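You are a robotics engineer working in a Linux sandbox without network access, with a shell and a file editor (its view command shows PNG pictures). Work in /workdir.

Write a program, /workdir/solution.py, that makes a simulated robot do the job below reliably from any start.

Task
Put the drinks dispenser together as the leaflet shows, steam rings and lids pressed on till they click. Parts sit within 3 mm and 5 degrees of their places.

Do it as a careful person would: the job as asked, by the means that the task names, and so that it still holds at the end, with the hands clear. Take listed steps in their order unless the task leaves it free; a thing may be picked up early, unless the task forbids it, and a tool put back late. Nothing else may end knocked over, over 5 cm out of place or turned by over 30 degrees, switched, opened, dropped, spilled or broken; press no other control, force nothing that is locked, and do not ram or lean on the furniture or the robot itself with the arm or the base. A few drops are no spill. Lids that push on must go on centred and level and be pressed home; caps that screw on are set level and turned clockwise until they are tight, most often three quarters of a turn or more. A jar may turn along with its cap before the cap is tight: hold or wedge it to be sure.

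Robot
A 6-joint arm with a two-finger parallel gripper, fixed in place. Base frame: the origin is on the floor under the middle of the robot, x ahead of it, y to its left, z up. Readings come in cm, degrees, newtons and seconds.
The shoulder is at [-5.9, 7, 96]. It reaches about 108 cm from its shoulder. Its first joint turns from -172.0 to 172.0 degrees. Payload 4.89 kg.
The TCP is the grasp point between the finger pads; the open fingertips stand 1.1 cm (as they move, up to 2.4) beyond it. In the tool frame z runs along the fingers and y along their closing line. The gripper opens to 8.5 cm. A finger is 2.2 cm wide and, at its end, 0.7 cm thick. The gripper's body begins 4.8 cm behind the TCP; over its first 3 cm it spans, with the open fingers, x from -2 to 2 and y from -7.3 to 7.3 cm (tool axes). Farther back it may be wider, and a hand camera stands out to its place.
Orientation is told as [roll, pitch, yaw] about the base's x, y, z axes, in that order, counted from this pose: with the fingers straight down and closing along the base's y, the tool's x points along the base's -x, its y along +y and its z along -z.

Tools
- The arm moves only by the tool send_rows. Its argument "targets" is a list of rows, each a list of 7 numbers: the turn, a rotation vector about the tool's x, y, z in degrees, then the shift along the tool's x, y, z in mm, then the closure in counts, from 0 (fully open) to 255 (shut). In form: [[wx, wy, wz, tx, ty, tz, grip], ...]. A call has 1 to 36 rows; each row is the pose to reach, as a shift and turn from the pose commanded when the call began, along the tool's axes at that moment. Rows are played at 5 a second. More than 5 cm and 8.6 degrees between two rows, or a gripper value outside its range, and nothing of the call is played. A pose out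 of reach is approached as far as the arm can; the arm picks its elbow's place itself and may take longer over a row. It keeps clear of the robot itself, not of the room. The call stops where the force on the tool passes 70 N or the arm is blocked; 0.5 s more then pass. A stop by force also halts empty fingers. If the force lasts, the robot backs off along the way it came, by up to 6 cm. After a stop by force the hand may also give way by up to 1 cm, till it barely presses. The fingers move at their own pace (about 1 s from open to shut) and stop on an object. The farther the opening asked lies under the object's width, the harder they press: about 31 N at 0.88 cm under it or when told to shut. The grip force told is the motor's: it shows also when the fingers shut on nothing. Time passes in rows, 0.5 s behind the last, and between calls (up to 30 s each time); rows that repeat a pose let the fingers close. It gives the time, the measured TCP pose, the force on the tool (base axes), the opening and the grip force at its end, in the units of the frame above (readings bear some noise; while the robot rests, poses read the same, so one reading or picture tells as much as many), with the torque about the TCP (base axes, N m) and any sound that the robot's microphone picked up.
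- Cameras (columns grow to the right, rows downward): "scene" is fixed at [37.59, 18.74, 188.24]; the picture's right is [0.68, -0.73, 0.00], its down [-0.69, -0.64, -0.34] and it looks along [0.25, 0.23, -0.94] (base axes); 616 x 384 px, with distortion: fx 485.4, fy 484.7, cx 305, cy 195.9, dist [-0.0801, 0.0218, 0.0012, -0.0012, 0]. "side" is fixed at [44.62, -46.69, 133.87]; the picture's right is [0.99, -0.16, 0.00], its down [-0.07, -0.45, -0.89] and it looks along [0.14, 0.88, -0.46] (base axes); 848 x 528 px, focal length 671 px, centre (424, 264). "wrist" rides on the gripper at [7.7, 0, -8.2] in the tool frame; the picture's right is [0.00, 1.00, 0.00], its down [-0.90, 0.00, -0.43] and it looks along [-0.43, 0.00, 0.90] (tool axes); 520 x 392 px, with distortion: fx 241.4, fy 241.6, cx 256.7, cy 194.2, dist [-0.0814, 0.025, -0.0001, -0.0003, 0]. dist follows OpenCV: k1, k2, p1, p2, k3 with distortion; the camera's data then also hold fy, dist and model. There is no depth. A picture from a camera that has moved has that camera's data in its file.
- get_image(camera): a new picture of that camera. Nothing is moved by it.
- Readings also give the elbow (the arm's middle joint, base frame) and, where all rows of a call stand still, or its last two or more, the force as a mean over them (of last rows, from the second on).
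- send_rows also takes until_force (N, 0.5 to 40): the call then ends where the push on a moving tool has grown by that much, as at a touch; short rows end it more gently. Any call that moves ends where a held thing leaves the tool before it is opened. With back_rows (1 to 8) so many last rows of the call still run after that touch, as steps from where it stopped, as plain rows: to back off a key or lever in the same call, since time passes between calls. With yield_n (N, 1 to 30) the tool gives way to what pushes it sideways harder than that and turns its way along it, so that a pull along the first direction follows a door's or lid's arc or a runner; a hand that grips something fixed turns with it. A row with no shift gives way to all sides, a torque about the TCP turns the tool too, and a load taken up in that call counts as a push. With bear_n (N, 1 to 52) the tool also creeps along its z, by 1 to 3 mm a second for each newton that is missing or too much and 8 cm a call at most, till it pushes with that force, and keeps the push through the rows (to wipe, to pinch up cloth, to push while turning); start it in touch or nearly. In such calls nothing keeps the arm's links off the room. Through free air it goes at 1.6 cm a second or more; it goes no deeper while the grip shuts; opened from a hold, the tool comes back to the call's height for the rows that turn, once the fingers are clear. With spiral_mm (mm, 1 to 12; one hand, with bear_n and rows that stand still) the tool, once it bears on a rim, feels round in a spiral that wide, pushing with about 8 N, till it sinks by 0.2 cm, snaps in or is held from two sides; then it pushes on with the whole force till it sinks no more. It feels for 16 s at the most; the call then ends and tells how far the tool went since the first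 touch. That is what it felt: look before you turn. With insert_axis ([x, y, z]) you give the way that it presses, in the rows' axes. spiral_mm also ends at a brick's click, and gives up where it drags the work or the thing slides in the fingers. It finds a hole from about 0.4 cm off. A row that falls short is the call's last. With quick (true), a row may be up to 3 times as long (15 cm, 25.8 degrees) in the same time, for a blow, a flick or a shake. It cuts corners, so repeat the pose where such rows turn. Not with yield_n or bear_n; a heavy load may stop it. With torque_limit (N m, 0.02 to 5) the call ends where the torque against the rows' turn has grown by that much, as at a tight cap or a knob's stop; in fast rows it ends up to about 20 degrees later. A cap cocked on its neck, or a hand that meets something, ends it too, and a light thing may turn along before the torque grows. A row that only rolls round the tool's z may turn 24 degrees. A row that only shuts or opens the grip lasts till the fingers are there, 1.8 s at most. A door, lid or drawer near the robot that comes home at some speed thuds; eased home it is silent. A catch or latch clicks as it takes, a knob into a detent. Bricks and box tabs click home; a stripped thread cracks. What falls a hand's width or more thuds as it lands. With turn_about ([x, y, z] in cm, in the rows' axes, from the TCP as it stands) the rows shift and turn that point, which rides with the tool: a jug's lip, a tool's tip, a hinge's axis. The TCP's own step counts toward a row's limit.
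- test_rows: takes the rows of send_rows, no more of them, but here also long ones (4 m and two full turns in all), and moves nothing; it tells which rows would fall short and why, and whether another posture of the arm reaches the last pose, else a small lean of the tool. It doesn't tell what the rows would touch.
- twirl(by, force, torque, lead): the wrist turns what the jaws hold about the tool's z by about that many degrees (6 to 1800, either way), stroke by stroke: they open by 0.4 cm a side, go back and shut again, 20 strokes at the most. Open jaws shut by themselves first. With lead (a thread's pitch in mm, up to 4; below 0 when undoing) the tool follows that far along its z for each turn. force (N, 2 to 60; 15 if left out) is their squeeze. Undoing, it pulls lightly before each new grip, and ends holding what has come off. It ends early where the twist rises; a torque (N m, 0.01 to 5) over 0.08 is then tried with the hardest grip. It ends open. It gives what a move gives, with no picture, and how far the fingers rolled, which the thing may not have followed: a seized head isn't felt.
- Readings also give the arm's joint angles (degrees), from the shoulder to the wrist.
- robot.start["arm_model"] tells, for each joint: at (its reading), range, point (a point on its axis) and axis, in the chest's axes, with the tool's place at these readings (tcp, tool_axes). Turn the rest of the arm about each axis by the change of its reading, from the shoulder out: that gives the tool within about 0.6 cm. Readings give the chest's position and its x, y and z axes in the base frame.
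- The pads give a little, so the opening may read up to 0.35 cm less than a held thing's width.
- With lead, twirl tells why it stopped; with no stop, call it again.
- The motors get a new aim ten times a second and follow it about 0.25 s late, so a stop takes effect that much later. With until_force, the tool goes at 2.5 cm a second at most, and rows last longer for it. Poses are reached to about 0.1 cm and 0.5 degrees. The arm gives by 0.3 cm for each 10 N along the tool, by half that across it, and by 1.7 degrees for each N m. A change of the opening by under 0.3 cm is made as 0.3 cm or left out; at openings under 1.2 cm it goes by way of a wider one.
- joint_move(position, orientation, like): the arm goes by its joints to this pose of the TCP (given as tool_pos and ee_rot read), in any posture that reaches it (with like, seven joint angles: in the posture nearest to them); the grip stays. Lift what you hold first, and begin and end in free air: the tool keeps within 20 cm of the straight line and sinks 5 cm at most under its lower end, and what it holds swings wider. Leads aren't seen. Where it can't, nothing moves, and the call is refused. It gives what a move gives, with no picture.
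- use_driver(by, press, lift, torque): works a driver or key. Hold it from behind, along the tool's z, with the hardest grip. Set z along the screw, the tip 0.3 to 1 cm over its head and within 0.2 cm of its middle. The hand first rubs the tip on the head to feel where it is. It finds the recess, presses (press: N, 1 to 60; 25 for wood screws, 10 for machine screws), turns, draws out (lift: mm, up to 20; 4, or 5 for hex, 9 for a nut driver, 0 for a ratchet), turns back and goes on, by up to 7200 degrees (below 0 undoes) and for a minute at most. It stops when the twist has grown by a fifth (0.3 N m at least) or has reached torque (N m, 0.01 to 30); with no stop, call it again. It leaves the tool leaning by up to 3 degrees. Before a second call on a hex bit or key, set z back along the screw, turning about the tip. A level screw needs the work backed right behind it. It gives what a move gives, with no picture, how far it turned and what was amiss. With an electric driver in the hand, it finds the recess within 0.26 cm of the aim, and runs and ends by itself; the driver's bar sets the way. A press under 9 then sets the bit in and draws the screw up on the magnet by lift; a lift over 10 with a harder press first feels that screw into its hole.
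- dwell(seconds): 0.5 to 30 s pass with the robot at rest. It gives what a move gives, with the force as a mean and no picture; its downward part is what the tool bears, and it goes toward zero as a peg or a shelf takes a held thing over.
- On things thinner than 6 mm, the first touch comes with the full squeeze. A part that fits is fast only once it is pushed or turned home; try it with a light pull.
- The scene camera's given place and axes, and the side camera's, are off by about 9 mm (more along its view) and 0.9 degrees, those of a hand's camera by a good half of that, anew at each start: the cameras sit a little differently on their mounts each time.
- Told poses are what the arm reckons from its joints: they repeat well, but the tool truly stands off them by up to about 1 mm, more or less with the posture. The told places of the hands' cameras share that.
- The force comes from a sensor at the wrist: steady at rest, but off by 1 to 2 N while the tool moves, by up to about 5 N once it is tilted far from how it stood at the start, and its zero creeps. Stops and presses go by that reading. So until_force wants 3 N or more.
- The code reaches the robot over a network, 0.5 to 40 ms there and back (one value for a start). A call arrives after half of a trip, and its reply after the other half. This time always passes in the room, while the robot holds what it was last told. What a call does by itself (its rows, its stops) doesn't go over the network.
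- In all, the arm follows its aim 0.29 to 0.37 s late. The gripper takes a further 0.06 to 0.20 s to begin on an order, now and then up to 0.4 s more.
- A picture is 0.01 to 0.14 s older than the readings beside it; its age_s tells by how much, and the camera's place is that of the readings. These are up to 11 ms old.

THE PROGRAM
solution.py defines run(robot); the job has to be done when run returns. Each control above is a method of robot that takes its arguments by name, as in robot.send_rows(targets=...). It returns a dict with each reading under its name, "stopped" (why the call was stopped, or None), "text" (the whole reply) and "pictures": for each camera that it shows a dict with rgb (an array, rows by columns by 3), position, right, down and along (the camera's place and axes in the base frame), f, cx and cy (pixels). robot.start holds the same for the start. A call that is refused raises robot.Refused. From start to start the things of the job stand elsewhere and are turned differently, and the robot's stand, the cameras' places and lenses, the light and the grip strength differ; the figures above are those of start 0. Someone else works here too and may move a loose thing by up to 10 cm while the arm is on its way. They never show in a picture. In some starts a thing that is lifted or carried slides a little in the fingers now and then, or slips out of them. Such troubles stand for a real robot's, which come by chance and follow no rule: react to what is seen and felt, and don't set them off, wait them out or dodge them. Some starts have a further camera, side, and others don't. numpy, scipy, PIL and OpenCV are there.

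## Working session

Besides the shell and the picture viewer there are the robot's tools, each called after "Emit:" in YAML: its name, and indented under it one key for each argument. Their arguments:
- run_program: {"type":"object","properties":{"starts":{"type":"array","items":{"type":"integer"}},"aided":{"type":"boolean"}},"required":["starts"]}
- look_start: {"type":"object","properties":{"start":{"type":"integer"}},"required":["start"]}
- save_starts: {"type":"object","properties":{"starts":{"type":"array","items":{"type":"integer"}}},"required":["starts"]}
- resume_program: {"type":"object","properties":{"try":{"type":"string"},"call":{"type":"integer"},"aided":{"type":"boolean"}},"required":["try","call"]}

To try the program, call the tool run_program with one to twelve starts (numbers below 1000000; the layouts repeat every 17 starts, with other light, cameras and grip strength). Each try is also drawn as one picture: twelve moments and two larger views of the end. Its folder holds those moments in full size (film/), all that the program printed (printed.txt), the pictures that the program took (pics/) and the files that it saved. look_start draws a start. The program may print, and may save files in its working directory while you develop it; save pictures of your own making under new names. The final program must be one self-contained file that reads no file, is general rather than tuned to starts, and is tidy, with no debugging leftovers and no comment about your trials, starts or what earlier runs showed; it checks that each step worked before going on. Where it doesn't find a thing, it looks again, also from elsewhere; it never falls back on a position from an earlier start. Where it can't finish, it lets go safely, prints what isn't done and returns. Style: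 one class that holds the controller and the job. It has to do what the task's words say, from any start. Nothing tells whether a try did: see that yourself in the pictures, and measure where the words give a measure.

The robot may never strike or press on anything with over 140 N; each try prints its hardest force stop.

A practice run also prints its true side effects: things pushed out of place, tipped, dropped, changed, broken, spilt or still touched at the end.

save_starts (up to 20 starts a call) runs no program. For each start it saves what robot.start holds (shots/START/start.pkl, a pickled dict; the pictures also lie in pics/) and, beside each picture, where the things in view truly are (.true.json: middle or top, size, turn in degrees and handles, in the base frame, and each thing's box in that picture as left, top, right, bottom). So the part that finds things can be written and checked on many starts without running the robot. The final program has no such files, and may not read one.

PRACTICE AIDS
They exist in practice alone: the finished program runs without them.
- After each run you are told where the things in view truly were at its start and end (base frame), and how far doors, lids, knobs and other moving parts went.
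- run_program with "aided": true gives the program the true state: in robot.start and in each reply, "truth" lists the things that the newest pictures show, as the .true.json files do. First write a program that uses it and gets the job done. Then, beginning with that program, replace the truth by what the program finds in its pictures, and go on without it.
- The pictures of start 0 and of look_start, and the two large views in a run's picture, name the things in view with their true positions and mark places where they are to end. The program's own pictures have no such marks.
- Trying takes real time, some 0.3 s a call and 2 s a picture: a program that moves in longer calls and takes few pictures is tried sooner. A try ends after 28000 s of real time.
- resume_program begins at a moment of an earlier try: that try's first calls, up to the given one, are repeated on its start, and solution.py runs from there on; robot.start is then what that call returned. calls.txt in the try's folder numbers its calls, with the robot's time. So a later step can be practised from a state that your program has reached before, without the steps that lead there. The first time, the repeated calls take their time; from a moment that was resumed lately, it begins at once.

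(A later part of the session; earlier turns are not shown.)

```bash
cd /workdir; wc -l src/*.py dev/*.py; cat src/a_geometry.py src/b_shapes.py
```

```text
   169 src/a_geometry.py
   176 src/b_shapes.py
   439 src/c_vision.py
   331 src/d_planning.py
   498 src/e_job.py
    39 dev/ba.py
    43 dev/base.py
    79 dev/base2.py
     5 dev/build.py
    21 dev/cam.py
   185 dev/collect.py
    15 dev/collect2.py
    20 dev/f1.py
    42 dev/f2.py
    91 dev/fitdev.py
    23 dev/kin.py
    39 dev/lib.py
     4 dev/matplotlib_free.py
    42 dev/p1.py
     9 dev/p2.py
     5 dev/p3.py
    25 dev/p4.py
     7 dev/p5.py
    17 dev/p6.py
     7 dev/p7.py
    17 dev/rect.py
    14 dev/sheet.py
     7 dev/t1.py
    13 dev/t10.py
    33 dev/t11.py
    11 dev/t12.py
     6 dev/t13.py
    13 dev/t14.py
    11 dev/t15.py
     5 dev/t16.py
    13 dev/t2.py
    15 dev/t3.py
    17 dev/t4.py
    14 dev/t5.py
    25 dev/t6.py
     6 dev/t7.py
    21 dev/t8.py
     6 dev/t9.py
   118 dev/trace.py
     5 dev/v1.py
  2701 total
"""Assembles the drinks dispenser in the leaflet's order.

Lengths are in cm, poses are 4 x 4 matrices in the robot's base frame. Every thing has a small solid model.
The models are fitted to the edges in the wrist camera's pictures, and they also serve to choose grips and paths
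that touch nothing.
"""
from collections import namedtuple
from contextlib import suppress
from functools import partial
from itertools import permutations, product
from types import SimpleNamespace

import cv2
import numpy as np
from scipy import ndimage
from scipy.spatial import ConvexHull
from scipy.spatial.transform import Rotation

X, Y, Z = np.eye(3)


# ---------------------------------------------------------------- poses

def norm(v):
    return np.linalg.norm(v, axis=-1)


def unit(v):
    return v / np.maximum(norm(v), 1e-9)[..., None]


def frame(rotation=np.eye(3), place=(0, 0, 0)):
    rotation, place = np.asarray(rotation, float), np.asarray(place, float)
    pose = np.zeros(np.broadcast_shapes(rotation.shape[:-2], place.shape[:-1]) + (4, 4))
    pose[..., :3, :3], pose[..., :3, 3], pose[..., 3, 3] = rotation, place, 1
    return pose


def shift(*place):
    return frame(place=place[0] if len(place) == 1 else place)


def turn(axis, degrees):
    return frame(Rotation.from_rotvec(np.multiply.outer(np.radians(degrees), axis)).as_matrix())


def twist(step):
    """The pose for a shift (first three) and a rotation vector (last three)."""
    return frame(Rotation.from_rotvec(step[3:]).as_matrix(), step[:3])


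def untwist(pose):
    return np.concatenate([pose[..., :3, 3], Rotation.from_matrix(pose[..., :3, :3]).as_rotvec()], -1)


def inverse(pose):
    back = np.swapaxes(pose[..., :3, :3], -1, -2)
    return frame(back, -(back @ pose[..., :3, 3:])[..., 0])


def moved(pose, points):
    return points @ np.swapaxes(pose[..., :3, :3], -1, -2) + pose[..., None, :3, 3]


def angle_between(a, b):
    return np.degrees(np.arccos(np.clip((a * b).sum(-1), -1, 1)))


def heading(pose):
    return np.degrees(np.arctan2(pose[1, 0], pose[0, 0]))


def bearing(degrees):
    a = np.radians(degrees)
    return np.stack([np.cos(a), np.sin(a), 0 * a], -1)


def blend(start, end, shares):
    """Poses on the straight way from start to end."""
    swing = Rotation.from_matrix(end[:3, :3] @ start[:3, :3].T).as_rotvec()
    shares = np.asarray(shares, float)[:, None]
    return frame(Rotation.from_rotvec(shares * swing).as_matrix() @ start[:3, :3],
                 start[:3, 3] + shares * (end[:3, 3] - start[:3, 3]))


def gaps(path):
    """Shift and turn (degrees) between the poses of a path."""
    steps = untwist(inverse(path[:-1]) @ path[1:])
    return norm(steps[:, :3]), np.degrees(norm(steps[:, 3:]))


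def line(*poses, step=0.5):
    path = [poses[0][None]]
    for start, end in zip(poses, poses[1:]):
        far, swing = gaps(np.array([start, end]))
        count = int(max(far[0] / step, swing[0] / (4 * step))) + 1
        path.append(blend(start, end, np.arange(1, count + 1) / count))
    return np.concatenate(path)


# ---------------------------------------------------------------- the arm and the hand

UPPER_ARM, FOREARM, SIDE_STEP, WRIST_LINK, HAND_LENGTH = 42.5, 39.2, 13.4, 10.0, 24.2
FULL_STRETCH = 81.4
FULL_OPENING = 8.5
FINGERS_DOWN = np.diag([-1.0, 1.0, -1.0])
CAMERA_MOUNT = frame(np.array([[0, 1, 0], [-0.9031, 0, -0.4294], [-0.4294, 0, 0.9031]]).T, (7.7, 0, -8.2))


def posture(poses, shoulder):
    """For tool poses: base turn, reach and height of the wrist, slope of the wrist link, wrist bend, tool roll."""
    along = poses[..., :3, 2]
    wrist = poses[..., :3, 3] - HAND_LENGTH * along - shoulder
    base = np.arctan2(wrist[..., 1], wrist[..., 0]) - np.arcsin(SIDE_STEP / np.maximum(norm(wrist[..., :2]), 14))
    out, across = bearing(np.degrees(base)), bearing(np.degrees(base) + 90)
    link = unit(np.cross(along, across))
    inner = wrist - WRIST_LINK * link
    return np.stack([base, (inner * out).sum(-1), inner[..., 2], np.arctan2(link[..., 2], (link * out).sum(-1)),
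                     np.radians(angle_between(along, across)),
                     np.arctan2((poses[..., :3, 1] * link).sum(-1), -(poses[..., :3, 0] * link).sum(-1))], -1)


def arm_frames(q, shoulder):
    """For postures: the tool pose and the points elbow, forearm's end, wrist, hand's root."""
    base, reach, height, slope, bend, roll = (q[..., i, None] for i in range(6))
    out, across = bearing(np.degrees(q[..., 0])), bearing(np.degrees(q[..., 0]) + 90)
    link = np.cos(slope) * out + np.sin(slope) * Z
    along = np.cos(bend) * across + np.sin(bend) * np.cross(across, link)
    tool_x = np.sin(roll) * np.cross(link, along) - np.cos(roll) * link
    inner = shoulder + reach * out + height * Z
    root = inner + SIDE_STEP * across + WRIST_LINK * link
    span = np.hypot(reach, height)
    lean = np.arctan2(height, reach) + np.arccos(np.clip(
        (UPPER_ARM ** 2 + span ** 2 - FOREARM ** 2) / (2 * UPPER_ARM * span), -1, 1))
    elbow = shoulder + UPPER_ARM * (np.cos(lean) * out + np.sin(lean) * Z)
    pose = frame(np.stack([tool_x, np.cross(along, tool_x), along], -1), root + HAND_LENGTH * along)
    return pose, elbow, inner, inner + SIDE_STEP * across, root


def stretch(q):
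    return np.hypot(q[..., 1], q[..., 2])


def reachable(q):
    return ((stretch(q) < FULL_STRETCH) & (q[..., 1] > 17) & (abs(q[..., 0]) < np.radians(165))
            & (abs(q[..., 3]) < np.radians(80)) & (abs(q[..., 4] - np.pi / 2) < np.radians(72))
            & (abs(q[..., 5]) < np.radians(170)))


def fingertip(opening):
    """How far the fingertips stand beyond the TCP."""
    return np.sqrt(5.714 ** 2 - (opening / 2 - 0.49) ** 2) - 3.203


def hand_balls(opening):
    """Balls (x, y, z, radius) that fill the hand at this opening, in the tool frame. The pads come first."""
    half, tip = opening / 2, fingertip(opening)
    inner, outer = np.array([half + 0.75, tip - 4.45]), np.array([half + 2.55, tip - 5.1])
    knuckle = np.array([np.interp(opening, (0, 5), (5.7, 6.25)), np.interp(opening, (0, 5.25, 8.5), (-6.5, -7.7, -8.95))])
    finger = [(x, half + 0.35, tip - back, 0.35) for x in (-0.75, 0, 0.75) for back in np.arange(0.35, 3.75, 0.6)]
    finger += [(x, half + y, tip, 0) for x in (-1.1, 0, 1.1) for y in (0, 0.7)]
    finger += [(x, half + 0.82, tip - back, 0.5) for x in (-0.55, 0.55) for back in (1.1, 1.9, 2.7, 3.5)]
    for start, end, count, wide, radius in ((inner, outer, 3, 0.7, 0.7), (inner, (1.3, -7.75), 4, 1.15, 0.7),
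                                            (outer, knuckle, 5, 0.55, 0.75), (knuckle, (3, -10), 3, 0.5, 0.9)):
        finger += [(x, y, z, radius) for y, z in np.linspace(start, end, count) for x in (-wide, wide)]
    rest = [(0, y, -6.45, 1.55) for y in (-1.3, 0, 1.3)] + [(0, y, -8.4, 2) for y in (-2.5, 0, 2.5)]
    rest += [(0, 0, z, 4) for z in (-12.8, -15, -18)] + [(0, 0, -21, 4.6), (8.15, 0, -10, 2), (5.8, 0, -11.2, 1.2)]
    rest += [(-4.4, y, z, 1.6) for y in (-0.7, 0.7) for z in (-9.7, -11.4)]
    return np.concatenate([np.stack([finger, np.multiply(finger, (1, -1, 1, 1))], 1).reshape(-1, 4), rest])


# ---------------------------------------------------------------- solid models

def block(x, y, z):
    """A box from three ranges; a single number stands for plus and minus that much."""
    return np.array([(-a, a) if np.isscalar(a) else sorted(a) for a in (x, y, z)], float).T


def corners(box):
    return np.array(list(product(*box.T)))


def lattice(low, high, step):
    axes = [(a + b) / 2 + step * (np.arange(n) - (n - 1) / 2)
            for a, b in zip(low, high) for n in [int((b - a) / step + 1e-6) + 1]]
    return np.stack(np.meshgrid(*axes, indexing="ij"), -1).reshape(-1, len(axes))


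def box_distance(boxes, points):
    beyond = abs(points[..., None, :] - boxes.mean(-2)) - np.ptp(boxes, axis=-2) / 2
    return norm(np.maximum(beyond, 0)) + np.minimum(beyond.max(-1), 0)


def distance(shape, points):
    """Signed distance of points (n x 3, in the shape's frame) from its surface."""
    found = box_distance(shape.boxes, points).min(1, initial=np.inf)
    if len(shape.profile):
        start, side = shape.profile, np.roll(shape.profile, -1, 0) - shape.profile
        flat = np.stack([norm(points[:, :2]), points[:, 2]], -1)[:, None] - start
        share = np.clip((flat * side).sum(-1) / (side * side).sum(-1), 0, 1)
        level = flat[..., 1] / np.where(side[:, 1] == 0, 1e-12, side[:, 1])
        crossed = ((flat[..., 1] < 0) != (flat[..., 1] < side[:, 1])) & (flat[..., 0] < level * side[:, 0])
        found = np.minimum(found, norm(flat - share[..., None] * side).min(1) * (1 - 2 * (crossed.sum(1) % 2)))
    return found


def pierces(boxes, eye, rays):
    """Which boxes each ray meets between the eye and its end."""
    near, far = 0, 1
    for axis in range(3):
        a, b = (boxes[:, :, axis].T - eye[axis])[:, None] / (rays[:, axis, None] + 1e-12)
        near, far = np.maximum(near, np.minimum(a, b)), np.minimum(far, np.maximum(a, b))
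    return near < far


def blocks(shape, eye, rays):
    """Whether the shape lies on each ray, between the eye and the ray's end."""
    met = pierces(shape.bounds[None], eye, rays)[:, 0]
    if not met.any():
        return met
    rays = rays[met]
    hit = pierces(shape.boxes, eye, rays).any(1)
    if len(shape.profile):
        (r0, z0), (dr, dz) = shape.profile.T, (np.roll(shape.profile, -1, 0) - shape.profile).T
        dz = np.where(dz == 0, 1e-3, dz)
        radius, growth = dz * r0 + dr * (eye[2] - z0), dr * rays[:, 2:]
        a = dz ** 2 * (rays[:, :2] ** 2).sum(1)[:, None] - growth ** 2
        b = dz ** 2 * (rays[:, :2] @ eye[:2])[:, None] - radius * growth
        square = b * b - a * (dz ** 2 * (eye[:2] @ eye[:2]) - radius ** 2)
        for sign in (-1, 1):
            at = (sign * np.sqrt(np.maximum(square, 0)) - b) / np.where(a == 0, 1e-12, a)
            share = (eye[2] + at * rays[:, 2:] - z0) / dz
            hit |= ((square > 0) & (at > 0) & (at < 1) & (share >= 0) & (share <= 1)).any(1)
    met[met] = hit
    return met


def along_line(start, end, step):
    count = int(norm(end - start) / step) + 1
    points = start + (np.arange(count) + 0.5)[:, None] / count * (end - start)
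    return np.stack([points, np.tile(unit(end - start), (count, 1))], 1)


def along_circle(centre, radius, step):
    angles = np.linspace(0, 360, 4 * int(1.5 * radius / step + 2), endpoint=False)
    return np.stack([centre + radius * bearing(angles), bearing(angles + 90)], 1)


def along_box(box, step):
    ends = corners(box)
    return np.concatenate([along_line(a, b, step) for a in ends for b in ends
                           if (b > a).sum() == 1 and (b >= a).all()])


def some(points, count):
    return points[np.random.default_rng(0).permutation(len(points))[:count]]


def solid(name, boxes=(), profile=(), marks=(), step=0.35, rests=(), leans=(), alike=()):
    """A model from boxes and a (radius, height) profile round the z axis.

    Marks are further edges on its faces. Rests and leans are the turns from upright (axis, degrees) in which it
    may lie on the flat or be propped up. Alike are the moves after which it looks nearly the same.
    It holds its edges (points with their directions), points on its skin and the corners of its convex pieces.
    """
    shape = SimpleNamespace(name=name, boxes=np.reshape(boxes, (-1, 2, 3)), profile=np.reshape(profile, (-1, 2)),
                            step=step, rests=[np.eye(4)] + [turn(*tip) for tip in rests], alike=[np.eye(4), *alike])
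    shape.tips = shape.rests + [turn(*tip) for tip in leans]
    shape.round = len(shape.profile) > 0 and shape.profile[:, 0].max() > 1
    edges = [along_circle(z * Z, r, step) for r, z in shape.profile if r > 0]
    for box in shape.boxes:
        points, ways = along_box(box, step).swapaxes(0, 1)
        across, up = np.roll(ways, 1, 1), np.roll(ways, 2, 1)
        filled = sum(distance(shape, points + 0.03 * (a * across + b * up)) < 0 for a in (-1, 1) for b in (-1, 1))
        edges.append(np.stack([points, ways], 1)[filled % 2 == 1])
    shape.rim = np.concatenate([np.concatenate(edges)[:, 0]] + [corners(box) for box in shape.boxes])
    shape.edges = np.concatenate(edges + list(marks))
    shape.bounds = np.array([shape.rim.min(0), shape.rim.max(0)])
    shape.middle, shape.radius = shape.bounds.mean(0), norm(shape.rim - shape.bounds.mean(0)).max()
    skin = [along_circle(z * Z, r, 2 * step)[:, 0] for ends in zip(shape.profile, np.roll(shape.profile, -1, 0))
            for r, z in along_line(*ends, 2 * step)[:, 0] if r > 0]
    for (low, high), axis in product(shape.boxes, np.eye(3, dtype=bool)):
        inner = lattice(low, np.maximum(low, high - step), 2 * step) + np.minimum(step, high - low) / 2
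        skin += [np.unique(np.where(axis, side, inner), axis=0) for side in (low, high)]
    skin = np.concatenate(skin)
    shape.skin = skin[distance(shape, skin) > -0.01]
    ring = bearing(np.arange(0, 360, 30))
    shape.pieces = [corners(box) for box in shape.boxes] + [
        np.concatenate([r0 * ring + z0 * Z, r1 * ring + z1 * Z])
        for (r0, z0), (r1, z1) in zip(shape.profile, shape.profile[1:]) if z1 > z0]
    return shape


PITCH = 7.8
HOLE_Y, SEAT_Y, BAY_Y = -4.5, 3.9, -5.2
FLOOR_Z, SHELF_Z, TOP_Z, RAIL_Z = 1.2, 11.7, 15.0, 15.8
LANES = (-PITCH, 0.0, PITCH)
SIDES = (-1, 1)
LEANS = [(X, a) for a in (25, 50, 130, 155)]

BODY = solid(
    "body", step=0.7,
    boxes=[block(11.9, (-0.7, 8.3), (0, TOP_Z)), block(12, (-8.2, -0.7), (0, FLOOR_Z)),
           block(12, (-7.9, -0.7), (10.5, SHELF_Z)), block(10.15, (-2.1, -0.7), (FLOOR_Z, 2.1))]
    + [block((10.15 * s, 10.95 * s), (-8.2, -0.7), (FLOOR_Z, 2.1)) for s in SIDES]
    + [block((x + 2.78 * s, x + 3.18 * s), (SEAT_Y - 3, SEAT_Y + 3), (TOP_Z, RAIL_Z)) for x in LANES for s in SIDES]
    + [block((x - 2.2, x + 2.2), (SEAT_Y + 3.68 * s, SEAT_Y + 4.08 * s), (TOP_Z, RAIL_Z)) for x in LANES for s in SIDES],
    marks=[along_circle(np.array([x, HOLE_Y, SHELF_Z]), 0.95, 0.25) for x in LANES]
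    + [along_box(block((x - 1.8, x + 1.8), (SEAT_Y - 1.4, SEAT_Y + 1.4), (15.02, 15.02)), 0.7) for x in LANES])
PAN = solid(
    "drip pan", step=0.5,
    boxes=[block(10, 3, (0, 0.3)), block(1.8, (-7, -3), (0.2, 1.2))]
    + [block(10, (2.7 * s, 3 * s), (0, 1.4)) for s in SIDES] + [block((9.7 * s, 10 * s), 3, (0, 1.4)) for s in SIDES])
GRID = solid(
    "drip grid", step=0.5, alike=[shift(0, 0.9 * s, 0) for s in SIDES],
    boxes=[block(10, (y - 0.3, y + 0.3), (0.5, 1.1)) for y in np.arange(-2.5, 3)]
    + [block((x - 0.3, x + 0.3), 2.55, (0, 0.5)) for x in (-9.2, 0, 9.2)])
NOZZLE = solid(
    "nozzle", step=0.25, rests=[(X, 76), (X, 180)], leans=LEANS + [(X, 100)],
    profile=[(0.4, 0), (0.85, 0), (0.85, 2.2), (1.4, 2.2), (1.4, 3.2), (0.4, 3.2)])
FUNNEL = solid(
    "funnel", rests=[(X, 71.6), (X, 180)], leans=LEANS + [(X, 100)],
    profile=[(1.5, 0), (1.8, 0), (1.8, 1.3), (2.6, 2.4), (2.6, 3.4), (2.3, 3.4), (2.3, 2.4), (1.5, 1.3), (0.5, 1.3),
             (0.5, 1.0), (1.5, 1.0)])
RING = solid(
    "steam ring", rests=[(X, 90), (X, 180)], leans=LEANS,
    profile=[(1.3, 0), (2.22, 0), (2.22, 0.6), (2.6, 0.6), (2.6, 1.4), (1.3, 1.4)])
CANISTER = solid(
    "canister", step=0.45, rests=[(Y, 90), (Y, -90), (X, -90), (X, 180)], leans=[(X, 125), (X, 15)],
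    boxes=[block(2.7, 3.6, (0, 0.3)), block(0.9, (-9.2, -3.6), (1.65, 2.6))]
    + [block(2.7, (3.3 * s, 3.6 * s), (0, 6.6)) for s in SIDES] + [block((2.4 * s, 2.7 * s), 3.6, (0, 6.6)) for s in SIDES],
    profile=[(0, 0.3), (0.27, 0.3), (0.27, 1.7), (0, 1.7)])
STIRRER = solid(
    "stirrer", step=0.3, rests=[(X, 90), (X, 103)], leans=LEANS + [(X, 70)], alike=turn(Z, (30, 60)),
    boxes=[block((0.6 * s, 1.9 * s), 0.14, (0.4, 2.35)) for s in SIDES]
    + [block(0.14, (0.6 * s, 1.9 * s), (0.4, 2.35)) for s in SIDES],
    profile=[(0.35, 0), (1.9, 0), (1.9, 0.4), (0.7, 0.4), (0.7, 5.6), (0, 5.6), (0, 1.6), (0.35, 1.6)])
LID = solid(
    "lid", rests=[(X, 180), (Y, 152), (Y, -152)], leans=[(X, 20), (Y, 20), (X, 80), (Y, 80)],
    boxes=[block(2.3, 3.23, (0, 0.6)), block(2.7, 3.6, (0.6, 1.4)), block(0.5, 1.75, (1.4, 2.55))])
HOLDER = solid("holder", profile=[(0.96, 0), (1.65, 0), (1.65, 1.15), (0.96, 1.15)])
HOLDER_PLACES = ((-11, 6.8, 1), (-5.8, 6.8, 1), (8, 6.8, 1))
BOARD = solid("board", step=1.0, alike=[turn(Z, 90)], boxes=[block(14, 16.5, (0, 1))])
LEAFLET = solid("leaflet", step=1.5, boxes=[block(21, (0, 30), (0, 0.1))])
LEAFLET.tips = [turn(X, 60)]
```

```bash
cd /workdir; cat src/e_job.py
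```

```text
# ---------------------------------------------------------------- the controller and the job

SQUEEZE = 0.9
TOUCH, PRESS = 5, 34
CONFIRMED = 0.42
WANTED = ([(CANISTER, colour, 1) for colour in FLAVOURS[::-1]] + [(LID, colour, 1) for colour in FLAVOURS[::-1]]
          + [(RING, "blue", 3), (NOZZLE, "red", 3), (PAN, "grey", 1), (GRID, "grey", 1), (FUNNEL, "white", 3),
             (STIRRER, "white", 3)])


def paced(path):
    """The rows for a fine path: as long as rows may be, easing in and out."""
    far, swing = gaps(path)
    travel = np.concatenate([[0], np.cumsum(np.maximum(far / 4.4, swing / 7.6))])
    speeds = np.minimum(1, 0.4 * (1 + np.minimum(np.arange(count := int(travel[-1] + 2.6)), np.arange(count)[::-1])))
    return path[np.searchsorted(travel, np.cumsum(speeds) / speeds.sum() * travel[-1]).clip(0, len(path) - 1)]


def misfit(part, home):
    """How far the part is from its home pose: in cm, and in degrees that matter for its shape."""
    off = inverse(home) @ part.pose
    swing = angle_between(off[:3, 2], Z)
    if not part.shape.round:
        swing = max(swing, angle_between(off[:3, 0], part.shape.spins[:, :3, 0]).min())
    return norm(moved(off, part.shape.middle[None])[0] - part.shape.middle), swing


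class Assembler:
    """Drives the arm, keeps a model of the table up to date and works through the leaflet.

    A step that goes amiss raises RuntimeError; the hand is then freed and the step is begun again.
    """

    def __init__(self, robot):
        self.robot = robot
        shoulder = np.add(robot.start["chest position"], robot.start["arm_model"]["point"][0])
        self.room = SimpleNamespace(shoulder=shoulder, table=SimpleNamespace(level=-np.inf), body=None, fixed=[], loose=[])
        self.correction, self.gains = np.eye(4), None
        self.opening = FULL_OPENING
        self.held = None
        self.seated, self.barred = [], []
        self.note(robot.start)
        self.aim = self.pose

    @property
    def things(self):
        return self.room.fixed + self.room.loose

    def covers(self, *left_out):
        """The things that may hide others."""
        return [thing for thing in without(self.things, *left_out) if thing.shape is not BOARD]

    # ------------------------------------------------------------ moving

    def note(self, reply):
        turned = Rotation.from_euler("xyz", reply["ee_rot"], degrees=True).as_matrix()
        self.reply, self.pose, self.width = reply, frame(turned @ FINGERS_DOWN, reply["tool_pos"]), reply["gripper_width"]

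    def play(self, poses, **options):
        """Sends tool poses as rows. Tells whether all of them were played."""
        closure = float(np.clip(255 * (1 - self.opening / FULL_OPENING), 0, 255))
        while len(poses):
            steps = untwist(inverse(self.aim) @ np.array(poses[:36]))
            count = int(np.cumprod(norm(steps[:, 3:]) < 2.9).sum())
            rows = [[*np.degrees(step[3:]).tolist(), *(10 * step[:3]).tolist(), closure] for step in steps[:count]]
            self.note(self.robot.send_rows(targets=rows, **options))
            if self.reply["stopped"] or "out of reach" in self.reply["text"] or "bear_n" in options:
                self.aim = self.pose
                return False
            self.aim, poses = poses[count - 1], poses[count:]
        return True

    def set_opening(self, opening):
        opening = min(opening, FULL_OPENING)
        if opening != self.opening:
            self.opening = opening
            self.play([self.aim] * 2)

    def steady(self):
        """Lets the arm come to rest, and takes out what is left between its aim and its pose."""
        target = self.aim
        for _ in range(2):
            far, swing = gaps(np.array([self.pose, target]))
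            if far[0] < 0.04 and swing[0] < 0.2:
                break
            self.play([self.aim])
            self.aim = self.pose
            self.play([*line(self.pose, target, step=1.5)[1:], target])

    def slide(self, *poses, step=1.2):
        """Goes straight through the poses."""
        return self.play(line(self.aim, *poses, step=step)[1:])

    def feel(self, *poses, step=0.45):
        """Goes straight through the poses and stops at a touch. Gives how far short of the last one it ended."""
        self.play(line(self.aim, *poses, step=step)[1:], until_force=TOUCH)
        return norm(poses[-1][:3, 3] - self.pose[:3, 3])

    def travel(self, target, opening=None):
        """Goes by a free way to a pose in free air, and arrives with this opening."""
        if opening is not None:
            self.set_opening(min(opening, self.opening))
        load = moved(self.held.in_hand, some(self.held.shape.rim, 150)) if self.held else ()
        legs = route(self.room, self.aim, target, self.width, without(self.things, self.held), load)
        if legs is None:
            raise RuntimeError("no free way")
        if not self.play([*(pose for leg in legs for pose in paced(leg)), target, target]):
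            raise RuntimeError("stopped on the way")
        if opening is not None:
            self.set_opening(opening)

    # ------------------------------------------------------------ looking

    def picture(self):
        return self.robot.get_image(camera="wrist")["pictures"]["wrist"], self.width

    def develop(self, pictures):
        views = [make_view(picture, width, self.correction) for picture, width in pictures]
        if self.gains is None:
            self.gains = white_balance(views)
        for view in views:
            classify(view, self.gains)
        return views

    def snap(self):
        return self.develop([self.picture()])

    def pictures_from(self, poses):
        pictures = []
        for pose in poses:
            with suppress(RuntimeError):
                self.travel(pose, FULL_OPENING)
                pictures.append(self.picture())
        return pictures

    def pictures_of(self, place, away, count):
        return self.pictures_from(viewpoints(self.room, self.aim, place, away, count, self.things))

    def watched_place(self):
        """Where the scene camera looks, a little under the shoulder's height."""
        scene = self.robot.start["pictures"]["scene"]
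        eye, along = np.array(scene["position"]), np.array(scene["along"])
        return eye + along * (self.room.shoulder[2] - 20 - eye[2]) / along[2]

    def survey(self, turn_number):
        """Pictures from two arcs over the table; each turn takes them from other places."""
        ahead = self.watched_place() - self.room.shoulder
        yaws = np.degrees(np.arctan2(ahead[1], ahead[0])) + np.linspace(-40, 40, 6) * (1, 1.2, 0.8)[turn_number % 3]
        poses = np.array([shift(self.room.shoulder + 11 * Z) @ turn(Z, yaw) @ shift(reach * X) @ turn(Z, roll) @ frame(FINGERS_DOWN)
                          for reach, arc in ((62, yaws), (82, yaws[::-1])) for yaw in arc
                          for roll in [(0, 70, -70)[turn_number % 3]]])
        return self.pictures_from(poses[reachable(posture(poses, self.room.shoulder))])

    def search_table(self, shape, colour, views, count):
        table = self.room.table
        return search(shape, colour, views, self.covers(), table, table.level, table.low, table.high, count)

    def take_stock(self):
        """Finds the body, sets the hand's camera right on it, and then finds all else."""
        room, pictures, centre = self.room, [], self.watched_place()
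        for turn_number in range(3):
            pictures += self.survey(turn_number)
            views = self.develop(pictures)
            body = find_body(views, centre - (65, 65, 0), centre + (65, 65, 25))
            if body and body.match > 0.4:
                break
        else:
            return False
        room.body, room.fixed, room.table = body, [body], find_table(views, body)
        room.fixed += self.search_table(LEAFLET, "paper", views, 1)
        close = self.pictures_of(body.pose[:3, 3] + 13 * Z, 26, 7)
        for _ in range(2):
            fitted, self.correction = calibrate(body, self.develop(close), self.correction)
            body.pose = fitted.pose
        views = self.develop(pictures + close)
        room.fixed, room.table = [body], find_table(views, body)
        room.fixed += self.search_table(LEAFLET, "paper", views, 1)
        for turn_number in (1, 2, 3):
            for shape, colour, count in WANTED:
                count -= len(self.loose_parts(shape, colour))
                room.loose += self.search_table(shape, colour, views, count) if count else []
            if turn_number == 3 or len(room.loose) == sum(count for _, _, count in WANTED):
                break
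            views += self.develop(self.survey(turn_number))
        boards = self.search_table(BOARD, "board", views, 2)
        room.fixed += boards + find_holders(views, boards, self.covers())
        patches = moved(body.pose, np.array([lattice((x - 1, SEAT_Y - 1, TOP_Z), (x + 1, SEAT_Y + 1, TOP_Z), 1) for x in LANES]))
        shares = {colour: votes(views, patches, colour, []).mean(1) for colour in FLAVOURS}
        self.flavours = max(permutations(FLAVOURS), key=lambda order: sum(shares[c][i] for i, c in enumerate(order)))
        return True

    def loose_parts(self, shape, colour):
        return [part for part in self.room.loose if part.shape is shape and part.colour == colour]

    def refit(self, thing, views):
        """The thing as it shows in the views, near where it was thought to be."""
        others, reaches = self.covers(thing), (8, 6, 4, 3, 2, 1.5, 1.5)
        if thing.flat:
            seen = judge(fit(thing, views, others, springs((1, 1, 0.005, 0.03, 0.03, 10)), reaches), views, others)
            if len(views) == 1 or seen.match > SURE + 0.1:
                return seen
        if len(views) == 1:
            return judge(fit(thing, views, others, springs((0.3, 0.3, 0.08, 3, 3, 8)), reaches), views, others)
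        free = fit(thing, views, others, springs((1, 1, 0.5, 8, 8, 15)), reaches)
        free = settle(free, views, others, support(self.room, middle(free)[None]))
        return max(free, seen, key=lambda t: t.match) if thing.flat else free

    def refit_body(self, views):
        """Brings the body, and what is seated on it, up to date. Tells whether it shows where it was thought to be."""
        body, others = self.room.body, self.covers(self.room.body)
        seen = judge(fit(body, views, others, springs((0.5, 0.5, 0.06, 0.1, 0.1, 3)), (6, 4, 3, 2, 1.5, 1.5)), views, others)
        if seen.match > 0.3:
            change = seen.pose @ inverse(body.pose)
            for thing in [body] + self.seated:
                thing.pose = change @ thing.pose
        return seen.match > 0.3

    def adopt(self, thing, seen):
        thing.pose, thing.flat, thing.match = seen.pose, seen.flat, seen.match

    def locate(self, part):
        """Brings the part and its neighbours up to date; where it isn't found, looks ever farther afield."""
        room, place = self.room, middle(part)
        views = self.develop(self.pictures_of(place, 17 + 0.8 * part.shape.radius, 2))
        if not views:
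            raise RuntimeError("no sight of the part")
        for other in without(room.loose, part):
            if norm(middle(other) - place) < part.shape.radius + other.shape.radius + 6:
                seen = self.refit(other, views)
                if seen.match > CONFIRMED + 0.08:
                    self.adopt(other, seen)
        seen, others = self.refit(part, views), self.covers(part)
        level = room.table.level if lowest(part) < room.table.level + 3 else lowest(part) - 0.5
        if seen.match < SURE + 0.08:
            seen = max(seen, recognise(part.shape, part.colour, views, others, room.table, place, level), key=lambda t: t.evidence)
        if seen.match < CONFIRMED:
            views += self.develop(self.pictures_of(place, 30, 4))
            seen = max([self.refit(part, views)] + search(part.shape, part.colour, views, others, room.table, room.table.level,
                                                          place[:2] - 18, place[:2] + 18, 1), key=lambda t: t.match)
        if seen.match < CONFIRMED - 0.07:
            room.loose = without(room.loose, part)
            raise RuntimeError("part not found")
        self.adopt(part, seen)

    # ------------------------------------------------------------ handling

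    def grasp(self, part, move):
        """Closes the fingers on the part, after a last look at it."""
        self.travel(backing(part.pose @ move.grip)[-1], move.width + PICK_PLAY)
        self.steady()
        if part is self.room.body:
            self.refit_body(self.snap())
        else:
            seen = self.refit(part, self.snap())
            if seen.match < CONFIRMED - 0.07 or norm(middle(seen) - middle(part)) > 0.7:
                raise RuntimeError("the part isn't where it was")
            self.adopt(part, seen)
        way = backing(part.pose @ move.grip)
        self.slide(way[-1])
        if self.feel(way[0]) < 0.25:
            self.steady()
            self.set_opening(max(move.width - SQUEEZE, 0))
            if -0.45 < self.width - move.width < 0.3:
                self.held, part.in_hand = part, inverse(move.grip)
                return
        self.barred.append(way[0])
        self.let_go(move.width + PICK_PLAY)
        raise RuntimeError("no hold on the part")

    def let_go(self, opening):
        """Opens the fingers and draws the hand back."""
        if self.held:
            self.held.pose, self.held = self.pose @ self.held.in_hand, None
        self.set_opening(opening)
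        self.slide(backing(self.aim)[-1])

    def check_hold(self):
        if self.width < self.opening + 0.3:
            self.held = None
            raise RuntimeError("the part slipped out")

    def sight_hold(self):
        """Measures in one picture how the held part sits in the fingers and where the body is. Gives that view."""
        self.steady()
        self.check_hold()
        part, views = self.held, self.snap()
        part.pose, axes = self.pose @ part.in_hand, self.pose[:3, :3]
        tries = [judge(fit(part, views, [], springs(spread, axes), reaches), views, []) for spread, reaches in (
            ((0.15, 0.05, 0.08, 0.7, 2, 0.7), (6, 4, 3, 2, 1.5, 1.5)), ((0.6, 0.05, 0.6, 1, 10, 1), (24, 18, 12, 8, 5, 3, 2, 1.5)))]
        seen = tries[1] if tries[1].match > tries[0].match + 0.05 else tries[0]
        if seen.match > LIKELY:
            part.pose, part.in_hand = seen.pose, inverse(self.pose) @ seen.pose
        self.refit_body(views)
        return views

    def park(self, way):
        """Sets the held part down at the end of a way."""
        part = self.held
        self.travel(way[0] @ inverse(part.in_hand))
        self.sight_hold()
        tool = way @ inverse(part.in_hand)
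        self.feel(tool[-2])
        self.feel(shift(-0.12 * Z) @ tool[-1], step=0.12)
        self.let_go(self.width + PICK_PLAY)
        part.pose, part.flat = way[-1], True

    def insert(self, step, spin):
        """Leads the held part home. Tells whether it got there."""
        part, body = self.held, self.room.body
        self.travel(body.pose @ step.way[0] @ spin @ inverse(part.in_hand))
        for _ in range(3):
            views = self.sight_hold()
            home = body.pose @ self.seat_offset(step, views)
            way = home @ step.way @ spin @ inverse(part.in_hand)
            if not np.isfinite(awkwardness(self.room, way).max()):
                break
            if self.lead_in(step, way):
                return True
            self.slide(*way[-2::-1], step=0.6)
        return False

    def seat_offset(self, step, views):
        """How the seated part that takes this one has used its play, in the body's frame."""
        body = self.room.body
        for base in self.seated:
            if base.shape is BASES.get(step.shape.name) and norm(base.step.home[:2, 3] - step.home[:2, 3]) < 1:
                others = self.covers(base)
                seen = fit(base, views, others, springs((0.08, 0.08, 0.02, 0.1, 0.1, 1)), (4, 3, 2, 1.5, 1.5))
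                if judge(seen, views, others).match > LIKELY:
                    base.pose = seen.pose
                off = inverse(body.pose) @ base.pose
                yaw = 0 if base.shape.round else heading(off)
                return shift(*off[:2, 3], 0) @ turn(Z, yaw) @ shift(*-step.home[:2, 3], 0)
        return np.eye(4)

    def lead_in(self, step, way):
        """Follows the tool's way by touch, feels round where the part catches, and presses those parts that click."""
        if self.feel(way[0], way[1]) > 0.3:
            return False
        self.steady()
        if step.shape is PAN:
            return self.feel(way[2], step=0.15) < 0.25 and self.feel(way[3], step=0.15) < 0.2
        short = self.feel(shift(-0.1 * Z) @ way[-1], step=0.2 if step.shape is STIRRER else 0.12)
        if step.shape is GRID or short < 0.25 and not step.press:
            return short < 0.4
        down = (-Z @ self.pose[:3, :3]).tolist()
        self.play([self.aim] * 5, bear_n=PRESS if step.press else 8, spiral_mm=3, insert_axis=down)
        if step.press:
            return "click" in self.reply["text"]
        return self.feel(shift(*self.pose[:2, 3] - way[-1][:2, 3], -0.1) @ way[-1], step=0.15) < 0.25

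    def push_grid(self, grid, home):
        """Slides the grid back along the pan with the fingertips, until its ribs drop in."""
        off = inverse(home) @ grid.pose
        way = home @ frame(place=[(0, 0, 0), (0, off[1, 3] - 1.2, 0)])
        costs = grip_costs(self.room, GRID_PUSH, way, 0, self.room.fixed, without(self.room.loose, grid))
        if costs.min() > 20:
            raise RuntimeError("no room to push the grid")
        end, start = way @ GRID_PUSH.grips.reshape(-1, 4, 4)[costs.argmin()]
        self.travel(backing(start)[-1], GRID_PUSH.widths[0])
        self.steady()
        if self.feel(start) < 0.3:
            self.feel(end, step=0.15)
            self.slide(start)
        self.slide(backing(start)[-1])
        grid.pose, grid.flat = home, True

    def fetch(self, part, way=None):
        """Picks the part up for its way, after putting aside what blocks that. Gives the move that it was taken for."""
        self.locate(part)
        move = choose_move(self.room, part, way, self.barred)
        if move is None:
            raise RuntimeError("no grip on the part")
        if move.blockers and way is not None:
            self.park(self.fetch(move.blockers[0]).way)
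            return self.fetch(part, way)
        self.grasp(part, move)
        self.slide(shift(4 * Z) @ self.aim, step=0.8)
        self.check_hold()
        return move

    def free_hand(self):
        """Sets down whatever is held, on a free place if there is a way to one."""
        part = self.held
        if part and self.width > self.opening + 0.3:
            single = SimpleNamespace(grips=(part.shape.spins @ inverse(part.in_hand))[None], widths=np.array([self.width]))
            others = without(self.things, part)
            places = parking_places(self.room, part.shape, others, part.shape.rests)
            costs = np.array([grip_costs(self.room, single, rising(place), PICK_PLAY, others, [])[0] for place in places])
            if np.isfinite(costs.min(initial=np.inf)):
                place, spin = np.unravel_index(costs.argmin(), costs.shape)
                self.park(rising(places[place] @ part.shape.spins[spin]))
            else:
                self.feel(shift(-4 * Z) @ self.aim, step=0.3)
                self.let_go(self.width + PICK_PLAY)
        self.held = None

    # ------------------------------------------------------------ the job

    def bring_body_in_reach(self, steps):
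        """Drags the body nearer where the arm couldn't work on it as it stands."""
        body = self.room.body
        move = body_move(self.room, steps)
        if move is None:
            return True
        for blocker in move.blockers:
            self.park(self.fetch(blocker).way)
        self.grasp(body, move)
        start, end = move.way @ move.grip
        self.slide(shift(0.3 * Z) @ self.aim, shift(0.3 * Z) @ end, step=0.6)
        self.slide(end, step=0.1)
        self.let_go(move.width + PICK_PLAY)
        views = self.develop(self.pictures_of(middle(body) + 5 * Z, 26, 3))
        body.pose = fit(body, views, self.covers(body), springs((3, 3, 0.1, 0.02, 0.02, 10)), (16, 12, 9, 6, 4, 3)).pose
        self.refit_body(views)
        return False

    def next_part(self, step):
        """The part that is to go in next: one that has been begun with, else the nearest. Searches if none is known."""
        parts = self.loose_parts(step.shape, step.colour)
        for turn_number in range(0 if parts else 3):
            parts = self.search_table(step.shape, step.colour, self.develop(self.survey(turn_number)), 1)
            self.room.loose += parts
            if parts:
                break
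        home = (self.room.body.pose @ step.home)[:3, 3]
        return min(parts, key=lambda part: norm(middle(part) - home) - 100 * (getattr(part, "step", None) is step), default=None)

    def is_home(self, part, step):
        far, swing = misfit(part, self.room.body.pose @ step.home)
        return far < 0.25 and swing < 4

    def work_on(self, step):
        """One move toward the end of a step. Tells whether the step is done."""
        room, part = self.room, self.next_part(step)
        if part is None:
            raise RuntimeError("part not found")
        part.step = step
        move = self.fetch(part, room.body.pose @ step.way)
        if not move.final:
            self.park(move.way)
            return False
        if not self.insert(step, move.spin):
            raise RuntimeError("the part didn't go in")
        self.let_go(move.width + RELEASE_PLAY)
        if step.shape is GRID:
            self.push_grid(part, room.body.pose @ step.home)
        part.pose, part.flat = room.body.pose @ step.home @ move.spin, False
        self.steady()
        views = self.snap()
        self.refit_body(views)
        seen = self.refit(part, views)
        if seen.match < LIKELY or not self.is_home(seen, step):
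            self.locate(part)
            if not self.is_home(part, step):
                return False
        else:
            self.adopt(part, seen)
        room.loose, room.fixed, self.seated = without(room.loose, part), room.fixed + [part], self.seated + [part]
        return True

    def persist(self, work, tries):
        """Repeats the work until it is done."""
        for _ in range(tries):
            try:
                if work():
                    return True
            except (RuntimeError, self.robot.Refused):
                with suppress(RuntimeError, self.robot.Refused):
                    self.free_hand()
        return False

    def assemble(self):
        """Does the job. Gives the names of what isn't done."""
        if not self.take_stock():
            return ["everything: the dispenser's body wasn't found"]
        steps = leaflet_steps(self.flavours)
        self.persist(partial(self.bring_body_in_reach, steps), 4)
        for number, step in enumerate(steps):
            if not self.persist(partial(self.work_on, step), 10):
                return [f"{left.colour} {left.shape.name}" for left in steps[number:]]
        return []

    def finish(self):
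        """Leaves the hand empty, open and well above the work."""
        with suppress(RuntimeError, self.robot.Refused):
            self.free_hand()
            q = posture(self.pose, self.room.shoulder)
            self.travel(arm_frames(np.array([q[0], 50, 38, 0, np.pi / 2, q[5]]), self.room.shoulder)[0], FULL_OPENING)


def run(robot):
    assembler = Assembler(robot)
    left = assembler.assemble()
    assembler.finish()
    print("Not done: " + ", ".join(left) if left else "The dispenser is assembled.")
```

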